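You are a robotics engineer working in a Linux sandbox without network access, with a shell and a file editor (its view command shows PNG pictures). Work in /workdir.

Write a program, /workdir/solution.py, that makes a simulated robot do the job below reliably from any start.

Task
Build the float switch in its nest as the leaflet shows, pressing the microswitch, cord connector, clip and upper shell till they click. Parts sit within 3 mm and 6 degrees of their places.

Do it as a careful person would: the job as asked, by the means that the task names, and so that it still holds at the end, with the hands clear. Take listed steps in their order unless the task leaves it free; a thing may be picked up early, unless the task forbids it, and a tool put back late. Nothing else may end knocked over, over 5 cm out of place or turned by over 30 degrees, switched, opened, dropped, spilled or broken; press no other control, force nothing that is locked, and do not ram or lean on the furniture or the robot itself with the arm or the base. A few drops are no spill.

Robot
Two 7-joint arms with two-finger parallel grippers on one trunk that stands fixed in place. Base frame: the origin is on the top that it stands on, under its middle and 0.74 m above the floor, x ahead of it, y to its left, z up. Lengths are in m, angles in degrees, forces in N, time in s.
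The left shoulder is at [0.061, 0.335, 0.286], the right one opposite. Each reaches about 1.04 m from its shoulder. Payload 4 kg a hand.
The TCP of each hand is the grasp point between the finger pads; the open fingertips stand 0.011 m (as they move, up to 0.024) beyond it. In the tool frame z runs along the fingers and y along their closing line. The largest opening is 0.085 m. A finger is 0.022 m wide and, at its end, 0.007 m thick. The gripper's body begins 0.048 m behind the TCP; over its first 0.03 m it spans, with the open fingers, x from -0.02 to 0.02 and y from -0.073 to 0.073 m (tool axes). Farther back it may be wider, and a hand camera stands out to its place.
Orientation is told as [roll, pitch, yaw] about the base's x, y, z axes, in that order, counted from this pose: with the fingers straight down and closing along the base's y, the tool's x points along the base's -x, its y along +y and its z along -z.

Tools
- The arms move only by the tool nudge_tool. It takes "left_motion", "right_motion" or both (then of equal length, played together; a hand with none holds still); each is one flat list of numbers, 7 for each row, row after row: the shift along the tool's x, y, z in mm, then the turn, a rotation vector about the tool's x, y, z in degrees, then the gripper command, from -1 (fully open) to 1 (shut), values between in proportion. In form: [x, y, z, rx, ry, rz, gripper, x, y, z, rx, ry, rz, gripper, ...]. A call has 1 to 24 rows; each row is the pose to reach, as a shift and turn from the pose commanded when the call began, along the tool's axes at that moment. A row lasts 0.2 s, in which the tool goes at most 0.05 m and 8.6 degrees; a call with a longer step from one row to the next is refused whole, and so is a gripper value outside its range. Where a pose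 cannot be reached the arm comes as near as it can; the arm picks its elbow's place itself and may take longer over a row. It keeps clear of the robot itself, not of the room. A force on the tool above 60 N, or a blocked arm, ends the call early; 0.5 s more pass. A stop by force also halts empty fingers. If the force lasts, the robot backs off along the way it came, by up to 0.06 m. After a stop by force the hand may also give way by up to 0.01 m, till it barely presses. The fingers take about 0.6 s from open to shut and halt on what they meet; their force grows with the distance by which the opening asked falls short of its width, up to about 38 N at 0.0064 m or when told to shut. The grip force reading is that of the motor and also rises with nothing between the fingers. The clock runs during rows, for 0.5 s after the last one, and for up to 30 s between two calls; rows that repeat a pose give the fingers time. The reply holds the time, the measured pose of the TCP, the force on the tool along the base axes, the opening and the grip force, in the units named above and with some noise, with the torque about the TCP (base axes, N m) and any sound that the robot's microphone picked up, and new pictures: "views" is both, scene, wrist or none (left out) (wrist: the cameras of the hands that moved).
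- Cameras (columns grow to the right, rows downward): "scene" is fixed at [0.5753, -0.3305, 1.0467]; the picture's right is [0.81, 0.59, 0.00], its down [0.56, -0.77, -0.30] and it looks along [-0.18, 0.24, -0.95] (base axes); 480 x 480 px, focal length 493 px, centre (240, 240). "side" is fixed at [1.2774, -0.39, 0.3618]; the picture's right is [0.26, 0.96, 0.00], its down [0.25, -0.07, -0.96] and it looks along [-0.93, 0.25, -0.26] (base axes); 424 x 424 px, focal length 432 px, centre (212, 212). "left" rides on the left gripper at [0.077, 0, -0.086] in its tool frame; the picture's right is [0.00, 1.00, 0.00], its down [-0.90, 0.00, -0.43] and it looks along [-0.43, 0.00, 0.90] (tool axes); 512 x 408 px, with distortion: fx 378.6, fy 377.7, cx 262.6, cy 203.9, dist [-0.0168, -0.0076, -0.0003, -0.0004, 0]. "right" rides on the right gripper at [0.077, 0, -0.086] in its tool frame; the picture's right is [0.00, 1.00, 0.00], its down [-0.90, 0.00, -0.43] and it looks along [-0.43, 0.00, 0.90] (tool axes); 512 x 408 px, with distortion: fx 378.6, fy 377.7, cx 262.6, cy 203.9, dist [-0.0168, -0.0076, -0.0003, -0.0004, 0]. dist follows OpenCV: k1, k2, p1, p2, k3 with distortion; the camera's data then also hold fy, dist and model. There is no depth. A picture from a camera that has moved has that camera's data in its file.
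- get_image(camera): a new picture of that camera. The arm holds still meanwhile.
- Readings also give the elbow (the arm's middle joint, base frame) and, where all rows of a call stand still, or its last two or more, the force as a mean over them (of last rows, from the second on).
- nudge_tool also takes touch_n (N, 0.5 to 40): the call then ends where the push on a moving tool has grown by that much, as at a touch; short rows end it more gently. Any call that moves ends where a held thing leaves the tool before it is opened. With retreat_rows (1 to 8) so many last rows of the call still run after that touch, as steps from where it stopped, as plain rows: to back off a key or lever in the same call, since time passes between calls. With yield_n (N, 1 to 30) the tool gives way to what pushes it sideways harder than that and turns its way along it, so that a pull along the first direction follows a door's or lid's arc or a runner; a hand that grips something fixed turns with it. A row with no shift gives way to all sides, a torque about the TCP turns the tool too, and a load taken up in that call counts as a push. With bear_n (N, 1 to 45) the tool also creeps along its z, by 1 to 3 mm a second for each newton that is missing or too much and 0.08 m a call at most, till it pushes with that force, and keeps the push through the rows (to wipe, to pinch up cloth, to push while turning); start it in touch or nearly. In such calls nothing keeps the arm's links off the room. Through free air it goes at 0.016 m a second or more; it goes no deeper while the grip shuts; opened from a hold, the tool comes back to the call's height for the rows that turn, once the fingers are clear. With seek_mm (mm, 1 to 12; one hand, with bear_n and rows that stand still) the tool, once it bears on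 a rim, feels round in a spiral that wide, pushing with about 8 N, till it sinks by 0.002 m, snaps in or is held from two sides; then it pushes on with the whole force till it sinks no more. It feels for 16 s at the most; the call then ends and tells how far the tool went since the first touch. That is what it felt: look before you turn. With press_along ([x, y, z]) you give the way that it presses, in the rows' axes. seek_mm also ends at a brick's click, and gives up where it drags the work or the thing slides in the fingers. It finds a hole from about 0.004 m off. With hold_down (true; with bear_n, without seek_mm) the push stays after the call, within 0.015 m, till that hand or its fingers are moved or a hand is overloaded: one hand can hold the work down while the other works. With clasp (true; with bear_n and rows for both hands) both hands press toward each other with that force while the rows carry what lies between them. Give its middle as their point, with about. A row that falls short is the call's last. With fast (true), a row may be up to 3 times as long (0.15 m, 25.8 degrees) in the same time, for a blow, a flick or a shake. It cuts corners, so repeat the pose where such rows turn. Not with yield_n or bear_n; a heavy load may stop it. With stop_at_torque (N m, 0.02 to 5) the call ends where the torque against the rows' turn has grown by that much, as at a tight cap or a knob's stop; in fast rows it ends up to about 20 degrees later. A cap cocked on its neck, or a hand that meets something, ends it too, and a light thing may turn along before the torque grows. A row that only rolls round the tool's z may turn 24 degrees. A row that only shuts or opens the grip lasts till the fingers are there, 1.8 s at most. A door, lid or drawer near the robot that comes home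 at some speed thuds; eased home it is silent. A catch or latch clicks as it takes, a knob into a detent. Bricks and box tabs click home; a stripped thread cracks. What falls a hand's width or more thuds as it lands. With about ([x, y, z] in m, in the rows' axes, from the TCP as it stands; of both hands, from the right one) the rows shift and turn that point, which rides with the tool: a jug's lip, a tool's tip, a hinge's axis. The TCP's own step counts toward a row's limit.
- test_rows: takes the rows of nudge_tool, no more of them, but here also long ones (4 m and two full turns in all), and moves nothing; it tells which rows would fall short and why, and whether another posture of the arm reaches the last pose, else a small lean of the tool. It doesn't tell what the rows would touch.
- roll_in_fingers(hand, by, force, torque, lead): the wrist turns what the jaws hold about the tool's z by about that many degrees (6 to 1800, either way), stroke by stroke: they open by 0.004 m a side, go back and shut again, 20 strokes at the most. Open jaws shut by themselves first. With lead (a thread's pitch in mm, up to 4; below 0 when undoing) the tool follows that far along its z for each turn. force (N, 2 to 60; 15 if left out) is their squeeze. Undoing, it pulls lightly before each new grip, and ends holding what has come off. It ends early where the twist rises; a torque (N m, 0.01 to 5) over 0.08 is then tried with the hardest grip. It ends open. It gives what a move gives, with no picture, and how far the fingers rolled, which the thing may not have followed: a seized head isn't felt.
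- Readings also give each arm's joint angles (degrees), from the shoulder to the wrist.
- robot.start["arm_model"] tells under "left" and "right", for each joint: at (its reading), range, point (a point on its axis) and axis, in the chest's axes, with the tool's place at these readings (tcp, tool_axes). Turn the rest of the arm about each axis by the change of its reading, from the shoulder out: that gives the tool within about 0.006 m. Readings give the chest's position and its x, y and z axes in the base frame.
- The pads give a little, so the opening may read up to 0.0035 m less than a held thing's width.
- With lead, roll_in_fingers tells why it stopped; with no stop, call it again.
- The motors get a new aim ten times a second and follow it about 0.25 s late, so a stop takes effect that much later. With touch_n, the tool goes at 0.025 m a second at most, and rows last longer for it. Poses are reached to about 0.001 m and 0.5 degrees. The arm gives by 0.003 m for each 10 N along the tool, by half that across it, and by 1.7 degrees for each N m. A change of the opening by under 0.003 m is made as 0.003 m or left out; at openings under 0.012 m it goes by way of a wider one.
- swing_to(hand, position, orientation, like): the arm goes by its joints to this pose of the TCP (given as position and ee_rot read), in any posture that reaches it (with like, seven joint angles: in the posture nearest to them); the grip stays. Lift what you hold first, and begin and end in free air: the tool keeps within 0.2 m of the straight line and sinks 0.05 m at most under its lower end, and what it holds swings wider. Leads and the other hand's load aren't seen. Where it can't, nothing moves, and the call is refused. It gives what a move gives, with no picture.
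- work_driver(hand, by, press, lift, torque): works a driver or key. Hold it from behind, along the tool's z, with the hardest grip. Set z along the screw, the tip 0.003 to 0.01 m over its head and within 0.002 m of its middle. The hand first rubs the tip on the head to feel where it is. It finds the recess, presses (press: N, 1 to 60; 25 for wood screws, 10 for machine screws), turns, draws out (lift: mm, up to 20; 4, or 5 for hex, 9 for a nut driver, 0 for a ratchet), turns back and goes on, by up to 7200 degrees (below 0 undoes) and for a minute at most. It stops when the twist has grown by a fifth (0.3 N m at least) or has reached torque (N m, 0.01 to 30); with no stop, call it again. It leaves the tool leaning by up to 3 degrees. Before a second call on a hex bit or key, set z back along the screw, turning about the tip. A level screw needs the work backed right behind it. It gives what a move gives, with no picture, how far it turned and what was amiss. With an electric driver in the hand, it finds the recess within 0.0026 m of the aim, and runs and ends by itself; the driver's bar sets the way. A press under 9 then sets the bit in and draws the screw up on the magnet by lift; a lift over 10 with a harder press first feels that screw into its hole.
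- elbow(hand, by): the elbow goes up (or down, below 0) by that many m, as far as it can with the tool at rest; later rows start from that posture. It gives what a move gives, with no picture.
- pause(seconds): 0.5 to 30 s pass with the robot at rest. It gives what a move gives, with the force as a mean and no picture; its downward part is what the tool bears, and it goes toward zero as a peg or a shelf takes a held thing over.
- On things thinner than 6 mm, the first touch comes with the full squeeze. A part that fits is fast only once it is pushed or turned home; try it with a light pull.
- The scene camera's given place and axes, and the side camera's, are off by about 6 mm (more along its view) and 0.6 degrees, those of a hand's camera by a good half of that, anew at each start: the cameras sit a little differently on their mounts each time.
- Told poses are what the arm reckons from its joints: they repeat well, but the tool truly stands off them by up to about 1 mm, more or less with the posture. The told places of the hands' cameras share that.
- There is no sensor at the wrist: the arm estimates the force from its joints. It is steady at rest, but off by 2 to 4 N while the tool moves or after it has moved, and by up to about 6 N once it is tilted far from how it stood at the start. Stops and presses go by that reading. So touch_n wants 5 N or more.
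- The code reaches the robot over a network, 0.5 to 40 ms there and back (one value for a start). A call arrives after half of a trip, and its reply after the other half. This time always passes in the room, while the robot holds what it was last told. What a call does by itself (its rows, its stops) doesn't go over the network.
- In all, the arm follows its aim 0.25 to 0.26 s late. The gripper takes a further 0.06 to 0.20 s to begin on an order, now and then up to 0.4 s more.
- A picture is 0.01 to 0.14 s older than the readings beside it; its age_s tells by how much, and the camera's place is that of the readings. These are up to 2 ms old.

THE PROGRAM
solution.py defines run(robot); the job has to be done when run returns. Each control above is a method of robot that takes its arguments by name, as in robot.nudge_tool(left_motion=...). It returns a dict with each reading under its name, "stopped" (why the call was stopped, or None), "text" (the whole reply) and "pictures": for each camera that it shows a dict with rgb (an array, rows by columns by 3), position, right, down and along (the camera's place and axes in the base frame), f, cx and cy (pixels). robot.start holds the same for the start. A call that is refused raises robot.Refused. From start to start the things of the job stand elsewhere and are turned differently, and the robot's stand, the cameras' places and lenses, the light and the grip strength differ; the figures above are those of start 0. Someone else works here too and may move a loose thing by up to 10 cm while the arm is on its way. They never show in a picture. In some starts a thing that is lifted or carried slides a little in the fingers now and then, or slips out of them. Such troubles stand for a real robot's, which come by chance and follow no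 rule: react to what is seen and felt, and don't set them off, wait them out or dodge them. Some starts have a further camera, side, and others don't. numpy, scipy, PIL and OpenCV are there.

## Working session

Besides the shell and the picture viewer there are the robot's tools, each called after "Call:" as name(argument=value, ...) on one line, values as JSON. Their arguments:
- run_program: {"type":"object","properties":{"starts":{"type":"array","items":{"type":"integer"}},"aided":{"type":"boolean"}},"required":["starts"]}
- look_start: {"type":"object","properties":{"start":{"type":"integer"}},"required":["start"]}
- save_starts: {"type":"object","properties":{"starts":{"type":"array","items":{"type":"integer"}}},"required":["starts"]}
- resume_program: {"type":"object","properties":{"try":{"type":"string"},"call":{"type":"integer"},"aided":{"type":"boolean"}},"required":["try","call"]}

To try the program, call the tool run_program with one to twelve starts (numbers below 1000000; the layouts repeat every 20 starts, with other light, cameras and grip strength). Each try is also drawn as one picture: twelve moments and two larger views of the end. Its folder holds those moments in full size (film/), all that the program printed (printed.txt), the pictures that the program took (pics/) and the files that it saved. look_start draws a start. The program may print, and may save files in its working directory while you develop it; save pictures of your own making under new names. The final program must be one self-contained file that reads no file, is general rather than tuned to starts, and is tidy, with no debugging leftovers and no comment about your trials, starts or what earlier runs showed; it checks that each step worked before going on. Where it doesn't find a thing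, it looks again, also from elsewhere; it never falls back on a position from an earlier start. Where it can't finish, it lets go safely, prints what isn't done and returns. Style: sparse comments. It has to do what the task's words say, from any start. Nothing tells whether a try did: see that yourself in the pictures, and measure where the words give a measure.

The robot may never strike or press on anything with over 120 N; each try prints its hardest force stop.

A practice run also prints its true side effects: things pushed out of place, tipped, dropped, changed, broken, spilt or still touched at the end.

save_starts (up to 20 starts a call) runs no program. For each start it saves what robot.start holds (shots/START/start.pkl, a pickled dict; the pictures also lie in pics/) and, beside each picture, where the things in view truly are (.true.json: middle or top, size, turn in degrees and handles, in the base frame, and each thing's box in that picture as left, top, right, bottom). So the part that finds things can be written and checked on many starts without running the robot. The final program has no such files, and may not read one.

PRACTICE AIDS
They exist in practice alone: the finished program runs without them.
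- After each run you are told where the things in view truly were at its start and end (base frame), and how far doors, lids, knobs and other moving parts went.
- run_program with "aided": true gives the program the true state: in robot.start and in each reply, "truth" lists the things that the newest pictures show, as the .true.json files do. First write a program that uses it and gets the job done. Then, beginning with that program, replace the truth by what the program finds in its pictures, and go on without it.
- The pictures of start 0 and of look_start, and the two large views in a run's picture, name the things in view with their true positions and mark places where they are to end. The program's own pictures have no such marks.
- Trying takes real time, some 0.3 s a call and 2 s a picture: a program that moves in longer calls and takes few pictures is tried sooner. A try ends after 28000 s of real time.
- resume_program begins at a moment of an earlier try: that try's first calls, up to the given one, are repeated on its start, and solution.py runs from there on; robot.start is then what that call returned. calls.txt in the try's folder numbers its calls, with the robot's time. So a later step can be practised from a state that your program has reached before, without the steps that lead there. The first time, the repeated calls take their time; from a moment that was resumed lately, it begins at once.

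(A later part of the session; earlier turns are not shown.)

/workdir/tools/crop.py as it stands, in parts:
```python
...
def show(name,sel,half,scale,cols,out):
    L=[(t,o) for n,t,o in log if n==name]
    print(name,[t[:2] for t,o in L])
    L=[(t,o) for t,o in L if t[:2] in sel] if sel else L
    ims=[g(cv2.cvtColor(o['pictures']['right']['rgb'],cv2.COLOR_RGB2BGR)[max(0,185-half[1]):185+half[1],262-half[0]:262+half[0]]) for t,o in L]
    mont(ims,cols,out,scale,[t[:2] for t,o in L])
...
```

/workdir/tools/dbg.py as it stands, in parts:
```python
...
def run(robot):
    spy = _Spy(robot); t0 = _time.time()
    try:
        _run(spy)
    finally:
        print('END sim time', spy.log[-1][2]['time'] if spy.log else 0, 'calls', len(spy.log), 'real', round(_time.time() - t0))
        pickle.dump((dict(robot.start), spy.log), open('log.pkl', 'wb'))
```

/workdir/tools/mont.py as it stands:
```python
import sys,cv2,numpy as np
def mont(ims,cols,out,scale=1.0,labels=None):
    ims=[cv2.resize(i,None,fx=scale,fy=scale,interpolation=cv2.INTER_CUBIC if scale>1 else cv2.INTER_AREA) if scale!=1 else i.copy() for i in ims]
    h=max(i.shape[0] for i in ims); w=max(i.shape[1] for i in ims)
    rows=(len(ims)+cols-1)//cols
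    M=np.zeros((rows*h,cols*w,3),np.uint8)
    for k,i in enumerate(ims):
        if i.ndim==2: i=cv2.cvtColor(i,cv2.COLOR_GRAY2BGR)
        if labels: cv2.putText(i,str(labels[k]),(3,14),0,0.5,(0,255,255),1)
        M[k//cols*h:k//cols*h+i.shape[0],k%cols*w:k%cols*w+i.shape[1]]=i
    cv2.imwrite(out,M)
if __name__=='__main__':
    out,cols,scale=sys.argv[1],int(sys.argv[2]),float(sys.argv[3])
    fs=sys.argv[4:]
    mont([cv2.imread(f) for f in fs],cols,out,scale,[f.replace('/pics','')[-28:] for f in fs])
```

```bash
cd /workdir; wc -l src/*; sed -i "s/spy.log\[-1\]\[2\]\['time'\] if spy.log else 0/max([o.get('time', 0) for _, _, o in spy.log] + [0])/" tools/dbg.py; cut -c1-260 runs/008_start0/printed.txt | head -150
```

```text
   73 src/10_head.py
  124 src/20_mesh.py
  119 src/25_parts.py
  188 src/30_view.py
   90 src/35_chart.py
  298 src/40_arm.py
  152 src/50_cell.py
  153 src/60_build.py
 1197 total
nest [ 0.45  -0.095] 0.0 0.869 leaflet [0.418 0.165] -4.0 0.837
mount right [-0.9327 -3.3489 -3.5923] [-0.0818  0.255  -0.0155] 0.753
mount right [-0.8876 -3.2855 -3.3723] [-0.0615  0.2457  0.0155] 0.752
mount right [-0.7921 -3.2323 -3.2201] [-0.0369  0.2101  0.0537] 0.766
mount right [-0.9054 -3.519  -4.0252] [-0.0778  0.245  -0.0158] 0.787
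nest [ 0.4532 -0.0996 -0.0001] -0.01 0.737
===== lower shell 18.6
mount left [-0.5438  1.6641 -5.1411] [ 0.1327  0.0305 -0.2921] 0.807
mount left [-0.4655  1.791  -4.3909] [ 0.1388  0.0133 -0.2356] 0.822
mount left [-0.449   1.5249 -4.8834] [ 0.0518  0.0056 -0.2335] 0.824
mount left [-0.4693  1.5349 -4.8497] [ 0.0453  0.0167 -0.2355] 0.827
recognise lower shell 0.806 (array([0.1502, 0.0664, 0.0003]), -81.12856606990057)
before grasp (149.9 66.6 0.6 | 0.0 -0.0 -81.1) 0.834
before grasp (149.8 66.5 0.9 | 0.0 -0.0 -81.1) 0.803
at grasp (149.7 66.2 1.0 | 0.0 -0.0 -81.1) 0.776
gripped (149.9 66.3 0.8 | 0.0 0.1 -81.3) 0.762 width 0.052 in hand (0.2 -0.0 0.7 | 0.1 0.0 -0.1)
in hand (0.0 0.0 0.1 | 0.1 -0.1 0.0) 0.772 0.052
in hand (0.0 -0.0 0.1 | -0.1 -0.0 0.0) 0.773 0.052
nest moved (-0.5 -0.7 0.3 | 0.0 0.0 -0.0) 0.904
in hand (0.1 -0.0 0.2 | -0.0 -0.1 0.0) 0.76 0.052
nest moved (0.2 -0.0 0.0 | 0.0 0.0 -0.0) 0.937
hover error (0.2 0.5 8.1 | 0.1 -0.1 0.3)
   [nudge_tool t=56.5] stopped in row 13 (left hand): the force on the tool changed by as much as was asked; the commanded pose now lies on the row's line, as far along as the tool got
down (0.1 -0.1 0.9 | 0.0 -0.2 0.2) [-0.1  0.1 -0.8]
in hand (0.0 -0.0 0.1 | -0.1 0.2 -0.0) 0.765 0.052
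nest moved (-0.4 -0.2 -0.1 | 0.0 0.0 0.0) 0.954
built lower shell (0.4 -0.0 0.8 | -0.2 0.0 0.2) 0.829 TRUE c(0.4 0.5 9.3) yaw 0 tilt 0 z [0.008, 0.025]
===== microswitch 59.0
recognise microswitch 0.8 (array([ 0.2789, -0.1713,  0.0001]), 154.36693480943583)
before grasp (279.3 -170.2 0.1 | 0.0 -0.0 154.5) 0.855
before grasp (279.1 -170.2 -0.1 | 0.0 -0.0 154.4) 0.798
at grasp (279.3 -170.2 -0.3 | 0.0 -0.0 154.3) 0.717
gripped (279.4 -170.5 -0.0 | 0.0 0.0 154.4) 0.661 width 0.028 in hand (-0.1 -0.1 0.1 | -0.0 -0.2 -0.1)
in hand (1.2 0.1 -1.3 | -0.0 -2.8 -0.1) 0.881 0.028
in hand (0.9 0.1 -1.1 | -0.0 -1.2 -0.4) 0.79 0.028
nest moved (0.4 0.8 -0.3 | 0.0 -0.0 -0.0) 0.97
base moved (-0.1 0.0 -0.0 | -0.0 0.0 0.0) 0.841
in hand (0.7 0.0 -0.7 | -0.0 -1.8 -0.2) 0.767 0.028
nest moved (0.4 -0.2 -0.1 | 0.0 -0.0 -0.0) 0.934
base moved (0.0 -0.0 0.0 | -0.0 0.0 -0.0) 0.785
hover error (-0.3 -0.2 12.0 | -0.2 0.0 -0.2)
   [nudge_tool t=94.2] stopped in row 14 (right hand): the force on the tool changed by as much as was asked; the commanded pose now lies on the row's line, as far along as the tool got
down (-0.2 0.4 3.1 | -0.2 0.0 -0.1) [-0.3  1.2  1.5]
in hand (0.5 -0.0 -0.3 | 0.0 -1.8 -0.0) 0.8 0.028
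pressed 15 (-0.2 0.7 2.9 | -0.1 -0.1 -0.1) [-4.3 -0.7 15. ]
in hand (0.2 -0.1 0.0 | 0.0 -1.5 0.1) 0.751 0.028
   [nudge_tool t=98.5] heard: snap
pressed 30 (-0.3 0.0 1.3 | -0.2 -0.2 -0.1) [-7.9 -3.3 29.5]
in hand (0.6 -0.0 -0.1 | -0.0 -2.1 0.0) 0.844 0.028
pressed 44 (0.2 0.2 -0.3 | -0.2 -0.3 -0.2) [-12.8  -6.   44.1]
in hand (-1.6 -0.1 2.9 | 0.0 0.6 0.1) 0.811 0.028
nest moved (-0.2 0.2 0.0 | 0.0 -0.0 0.0) 0.937
built microswitch (23.1 0.1 10.5 | 0.2 -1.6 0.4) 0.82 TRUE c(21.8 -0.2 15.6) yaw 0 tilt 0 z [0.018, 0.029]
built lower shell (0.0 0.2 0.8 | -0.2 0.1 -0.1) 0.805 TRUE c(-1.2 -0.2 9.6) yaw 0 tilt 0 z [0.008, 0.025]
===== cord connector 103.9
recognise cord connector 0.509 (array([ 0.4243,  0.0462, -0.0001]), -91.15520275745675)
before grasp (424.2 47.1 -0.0 | -0.0 -0.0 -90.9) 0.691
before grasp (424.3 47.2 -0.1 | -0.0 -0.0 -91.0) 0.766
at grasp (424.4 47.1 -0.3 | -0.0 0.0 -90.9) 0.739
gripped (424.3 47.2 -0.0 | -0.0 0.2 -90.7) 0.66 width 0.016 in hand (0.1 0.1 -0.2 | 0.1 0.3 0.1)
in hand (0.0 0.0 -0.1 | 0.0 0.5 0.1) 0.782 0.016
in hand (0.0 -0.1 -0.1 | 0.1 0.2 -0.2) 0.652 0.016
nest moved (-0.1 -0.1 -0.1 | -0.0 -0.0 0.0) 0.945
base moved (-0.4 0.2 -0.0 | -0.0 -0.0 -0.3) 0.849
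in hand (-0.1 -0.1 0.0 | 0.0 0.3 -0.1) 0.654 0.016
nest moved (0.1 0.2 0.1 | 0.0 -0.0 0.0) 0.942
base moved (0.0 0.0 0.0 | -0.0 0.0 -0.0) 0.784
hover error (-0.0 -0.3 17.7 | 0.2 0.0 0.1)
   [nudge_tool t=145.2] stopped in row 20 (right hand): the force on the tool changed by as much as was asked; the commanded pose now lies on the row's line, as far along as the tool got
down (-0.0 0.3 2.4 | 0.2 0.0 0.1) [-0.6  1.   1.1]
in hand (-0.6 -0.1 0.6 | 0.0 -0.4 -0.0) 0.584 0.016
pressed 15 (0.8 0.7 2.1 | 0.2 0.1 0.1) [-2.8 -0.1 13.5]
in hand (-0.5 -0.1 0.5 | 0.0 -0.5 0.2) 0.579 0.016
pressed 30 (2.0 0.9 0.6 | 0.2 -0.2 0.2) [-5.8 -4.2 28.2]
in hand (-0.8 -0.0 1.0 | -0.0 2.6 0.6) 0.739 0.016
pressed 44 (2.2 0.9 0.5 | 0.3 -0.6 0.3) [-11.5  -7.3  43.7]
in hand (0.7 -0.1 -0.3 | 0.1 -3.6 0.4) 0.599 0.016
nest moved (-0.1 -0.2 -0.1 | 0.0 0.0 -0.0) 0.963
built cord connector (55.8 0.2 6.5 | -0.2 0.7 0.6) 0.644 TRUE c(56.8 -0.1 15.6) yaw 1 tilt 0 z [0.015, 0.031]
built microswitch (22.4 0.3 11.1 | 0.1 -0.5 0.4) 0.812 TRUE c(20.8 -0.1 15.7) yaw 0 tilt 0 z [0.018, 0.029]
built lower shell (-0.4 0.3 0.9 | -0.7 0.1 -0.0) 0.819 TRUE c(-1.2 -0.1 9.7) yaw 0 tilt 0 z [0.008, 0.025]
===== ball cage 155.0
recognise ball cage 0.724 (array([ 0.26  , -0.0383,  0.0003]), 13.080526288395212)
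before grasp (259.8 -37.1 0.2 | 0.0 -0.0 13.1) 0.74
before grasp (259.9 -37.0 -0.1 | 0.0 -0.0 13.2) 0.683
at grasp (259.7 -37.1 -0.3 | 0.0 -0.0 13.1) 0.717
gripped (259.6 -37.0 -0.1 | 0.1 0.1 13.0) 0.742 width 0.027 in hand (-0.4 -0.0 -0.4 | -0.1 0.1 0.0)
in hand (0.2 0.0 -0.3 | 0.0 0.0 0.0) 0.747 0.027
in hand (0.2 0.0 -0.4 | 0.0 -0.0 0.0) 0.675 0.027
nest moved (-0.1 0.2 -0.0 | 0.0 -0.0 -0.0) 0.807
base moved (-0.3 0.1 -0.0 | -0.0 -0.0 0.1) 0.841
in hand (0.2 0.0 -0.2 | 0.0 -0.1 0.0) 0.705 0.027
nest moved (0.1 0.1 -0.0 | 0.0 -0.0 -0.0) 0.813
base moved (-0.0 -0.0 -0.0 | 0.0 0.0 -0.0) 0.798
hover error (-0.3 -0.3 22.2 | -0.2 -0.0 -0.1)
   [nudge_tool t=191.7] stopped in row 20 (right hand): the force on the tool changed by as much as was asked; the commanded pose now lies on the row's line, as far along as the tool got
down (-0.2 0.2 2.0 | -0.2 -0.1 -0.1) [-0.8  1.1  0.7]
in hand (-0.1 0.0 0.0 | 0.0 -0.0 -0.0) 0.708 0.027
nest moved (-0.0 -0.1 0.0 | 0.0 -0.0 -0.0) 0.812
built ball cage (-18.1 0.7 4.9 | -0.0 0.1 -0.1) 0.746 TRUE c(-18.2 0.6 12.7) yaw 0 tilt 0 z [0.012, 0.028]
built cord connector (56.2 0.2 7.1 | -0.4 -0.5 0.7) 0.796 TRUE c(56.8 -0.2 15.6) yaw 0 tilt 0 z [0.015, 0.031]
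built microswitch (22.9 0.3 10.7 | 0.2 -1.9 0.3) 0.838 TRUE c(21.8 -0.3 15.7) yaw 0 tilt 0 z [0.018, 0.029]
===== striker 194.1
recognise striker 0.765 (array([ 0.4055, -0.2149, -0.0001]), -113.5182823014821)
before grasp (405.4 -215.0 -0.1 | 0.0 0.0 -114.9) 0.84
before grasp (405.6 -214.9 -0.2 | 0.0 -0.0 -114.3) 0.766
at grasp (405.5 -215.3 -0.3 | 0.0 -0.0 -114.1) 0.79
gripped (405.6 -215.3 -0.0 | -0.0 -0.2 -114.7) 0.75 width 0.018 in hand (0.3 0.2 0.3 | 0.2 -0.1 -0.2)
in hand (0.3 -0.0 -0.7 | -0.0 0.1 0.1) 0.721 0.018
in hand (-0.1 -0.0 -0.4 | -0.0 0.1 0.4) 0.822 0.018
nest moved (-0.1 -0.1 0.1 | 0.0 0.0 0.1) 0.9
base moved (0.1 0.0 0.0 | 0.0 -0.0 -0.0) 0.785
in hand (0.3 -0.1 -0.4 | 0.0 -0.7 -0.1) 0.784 0.018
nest moved (0.1 0.0 -0.1 | 0.0 0.0 -0.0) 0.908
base moved (0.0 0.0 0.0 | 0.0 -0.0 -0.0) 0.755
hover error (-0.1 -0.3 20.6 | -0.1 0.1 0.1)
   [nudge_tool t=221.5] stopped in row 20 (right hand): the force on the tool changed by as much as was asked; the commanded pose now lies on the row's line, as far along as the tool got
down (0.2 -0.2 2.1 | -0.1 -0.0 0.1) [0.3 0.6 1.6]
in hand (0.6 -0.1 -0.6 | 0.0 -0.9 0.1) 0.681 0.018
nest moved (-0.1 -0.1 -0.1 | 0.0 0.0 0.0) 0.911
built striker (4.1 0.5 6.1 | -0.2 0.1 -0.4) 0.736 TRUE c(3.9 -0.2 17.7) yaw 0 tilt 0 z [0.015, 0.035]
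built ball cage (-18.4 0.8 5.3 | 0.1 0.8 -0.1) 0.807 TRUE c(-18.1 0.8 12.8) yaw 0 tilt 0 z [0.012, 0.028]
built cord connector (56.2 0.2 7.3 | -0.1 -0.8 0.6) 0.837 TRUE c(56.9 -0.2 15.7) yaw 0 tilt 0 z [0.015, 0.031]
===== steel ball 223.7
recognise steel ball 0.479 (array([ 0.5016, -0.1997, -0.    ]), -1.356788087638881)
before grasp (501.1 -199.9 -0.1 | -0.0 -0.0 -4.2) 0.453
before grasp (501.2 -200.1 -0.1 | -0.0 -0.0 -1.9) 0.37
at grasp (501.2 -199.9 -0.1 | -0.0 0.0 0.1) 0.322
gripped (501.4 -199.9 0.0 | -0.0 0.0 -0.2) 0.411 width 0.019 in hand (0.1 0.5 -0.0 | 0.2 -0.0 1.6)
in hand (-0.7 -0.0 -0.0 | -0.1 2.8 -0.3) 0.488 0.019
in hand (-0.7 0.0 0.1 | -0.1 2.3 -0.3) 0.516 0.019
nest moved (0.0 0.1 0.1 | 0.0 -0.0 -0.0) 0.819
base moved (-0.1 -0.0 0.0 | 0.0 -0.0 -0.0) 0.769
in hand (-0.8 -0.1 -0.0 | -0.0 3.5 -0.3) 0.525 0.019
nest moved (-0.2 -0.2 -0.2 | 0.0 -0.0 0.0) 0.819
base moved (-0.0 -0.0 -0.0 | -0.0 -0.0 -0.1) 0.747
hover error (-0.1 -0.4 23.2 | 0.0 0.1 0.1)
down (0.3 -0.1 7.8 | 0.1 -0.0 0.2) [-0.5 -0.4  0.5]
in hand (-0.9 -0.3 -0.1 | 0.0 4.5 -0.1) 0.527 0.019
nest moved (-0.0 0.2 0.3 | 0.0 -0.0 -0.0) 0.818
built steel ball (-20.5 0.9 5.5 | -0.3 -0.3 -0.3) 0.749 TRUE c(-20.9 0.7 17.5) yaw -25 tilt 2 z [0.015, 0.034]
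built striker (4.0 0.6 6.5 | -0.4 -0.1 -0.2) 0.811 TRUE c(4.1 0.7 17.5) yaw 0 tilt 0 z [0.015, 0.035]
built ball cage (-18.1 0.7 4.9 | -0.3 -0.0 0.2) 0.789 TRUE c(-17.9 0.7 12.5) yaw 0 tilt 0 z [0.012, 0.028]
===== clip 244.8
recognise clip 0.676 (array([ 0.7205, -0.0301, -0.0001]), 28.694486393800364)
trouble no grasp
recognise clip 0.673 (array([ 0.7204, -0.03  , -0.0001]), 28.752202735809853)
trouble no grasp
recognise clip 0.66 (array([ 0.7204, -0.03  , -0.0001]), 28.74180589518668)
trouble no grasp
```

```bash
cd /workdir; cat > tools/show.py <<'E'
import pickle,sys,cv2,numpy as np,glob
sys.path.insert(0,'/workdir/tools')
from mont import mont
# usage: show.py run t0 t1 [cols scale x0 x1 y0 y1]
import os,json
d=glob.glob(f'/workdir/runs/{int(sys.argv[1]):03d}_*')[0]; a,b=int(sys.argv[2]),int(sys.argv[3])
cols,scale,x0,x1,y0,y1=(list(map(float,sys.argv[4:]))+[4,1.6,130,400,150,408][len(sys.argv)-4:])
fs=[f for f in sorted(glob.glob(d+'/pics/*.png')) if a<=int(os.path.basename(f).split('_')[0])<=b]
ims=[(255*(cv2.imread(f)[int(y0):int(y1),int(x0):int(x1)]/255.)**0.75).astype(np.uint8) for f in fs]
mont(ims,int(cols),'/workdir/view/a.png',scale,[os.path.basename(f)[:-4] for f in fs]); print(len(fs))
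E
sed -n 70,112p runs/008_start0/calls.txt | cut -c1-150
```

```text
70 90.8 s nudge_tool
71 94.2 s nudge_tool
72 94.2 s get_image
73 96.3 s nudge_tool
74 96.3 s get_image
75 98.5 s nudge_tool
76 98.5 s get_image
77 100.6 s nudge_tool
78 100.6 s get_image
79 102.6 s nudge_tool
80 103.9 s nudge_tool
81 103.9 s get_image
82 104.0 s get_image
83 105.3 s nudge_tool
84 109.8 s swing_to
85 109.8 s get_image
86 114.8 s swing_to
87 114.8 s get_image
88 118.9 s swing_to
89 125.0 s swing_to
90 125.9 s nudge_tool
91 125.9 s get_image
92 127.2 s nudge_tool
93 127.3 s get_image
94 129.6 s nudge_tool
95 129.6 s get_image
96 130.9 s nudge_tool
97 130.9 s get_image
98 132.3 s nudge_tool
99 132.3 s get_image
100 138.5 s swing_to
101 138.6 s get_image
102 139.7 s nudge_tool
103 139.7 s get_image
104 140.7 s nudge_tool
105 145.2 s nudge_tool
106 145.2 s get_image
107 147.4 s nudge_tool
108 147.4 s get_image
109 149.5 s nudge_tool
110 149.5 s get_image
111 151.6 s nudge_tool
112 151.6 s get_image
```

```bash
cd /workdir; ls runs/008_start0/pics/*.png | sed -n 30,52p | xargs -n1 basename | tr '\n' ' '; python3 tools/show.py 8 101 116 4 2 150 380 190 408
```

```text
068_right.png 070_right.png 072_right.png 075_right.png 078_right.png 080_right.png 084_right.png 086_right.png 088_right.png 091_right.png 094_right.png 095_scene.png 099_scene.png 101_left.png 107_right.png 109_right.png 111_right.png 113_right.png 115_right.png 118_right.png 120_right.png 123_right.png 126_right.png 6
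```

View /workdir/view/a.png

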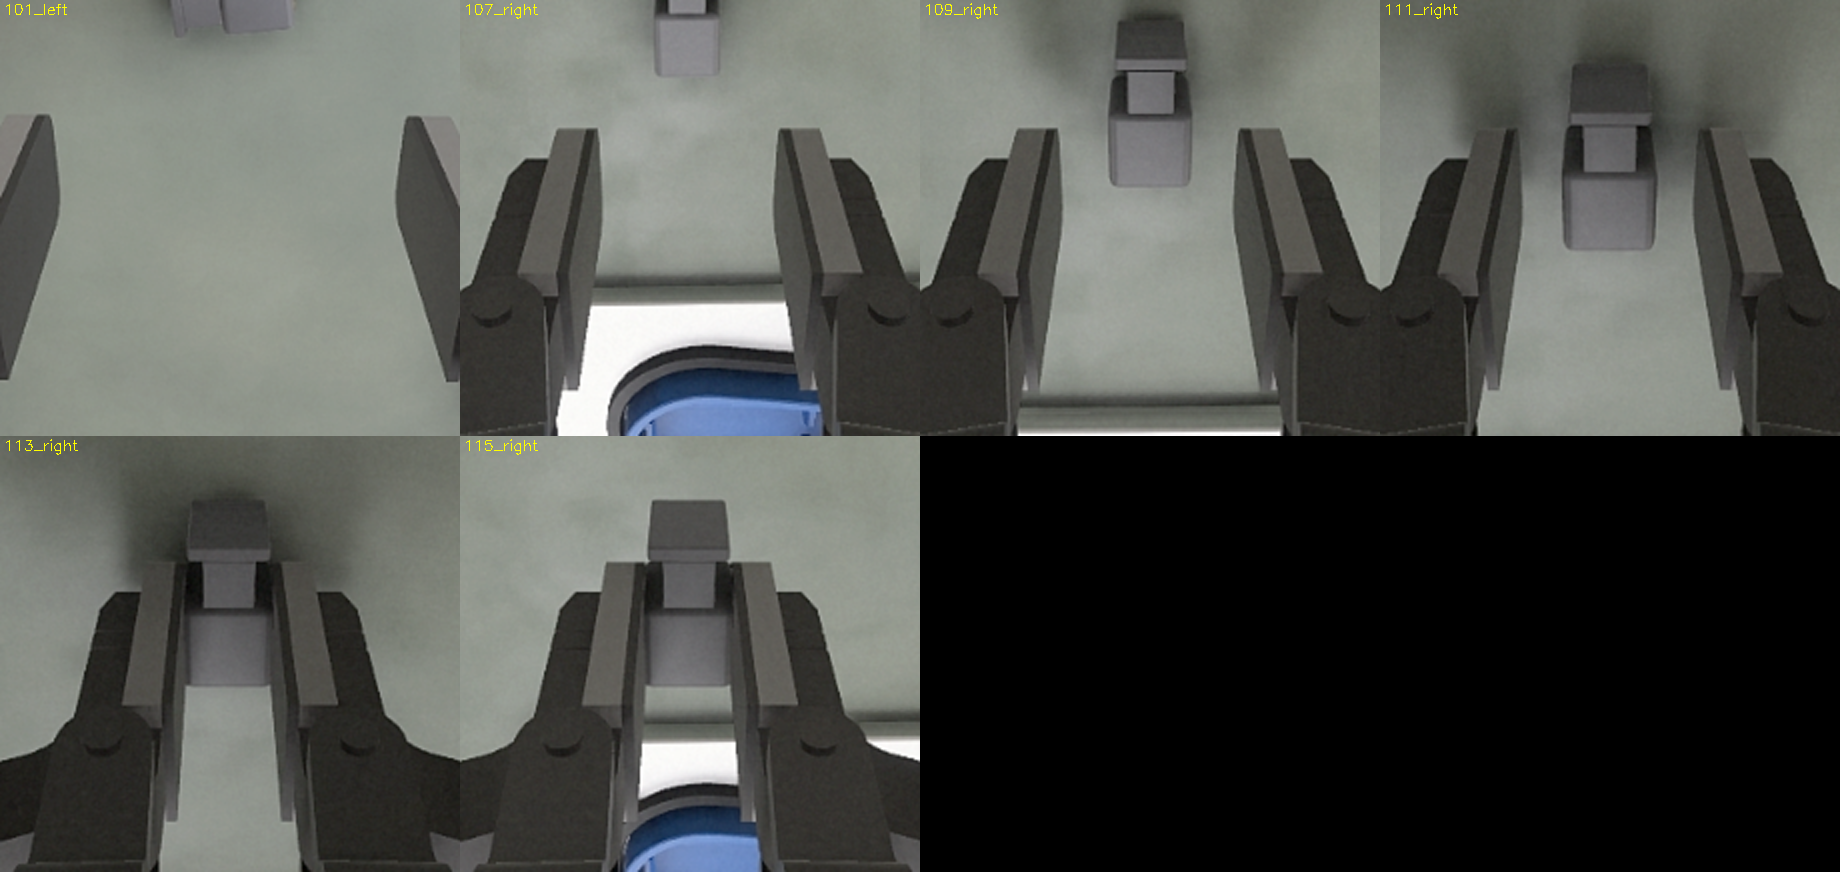

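```bash
cd /workdir; python3 tools/show.py 8 118 136 4 1.9 140 380 170 408
```

```text
8
```

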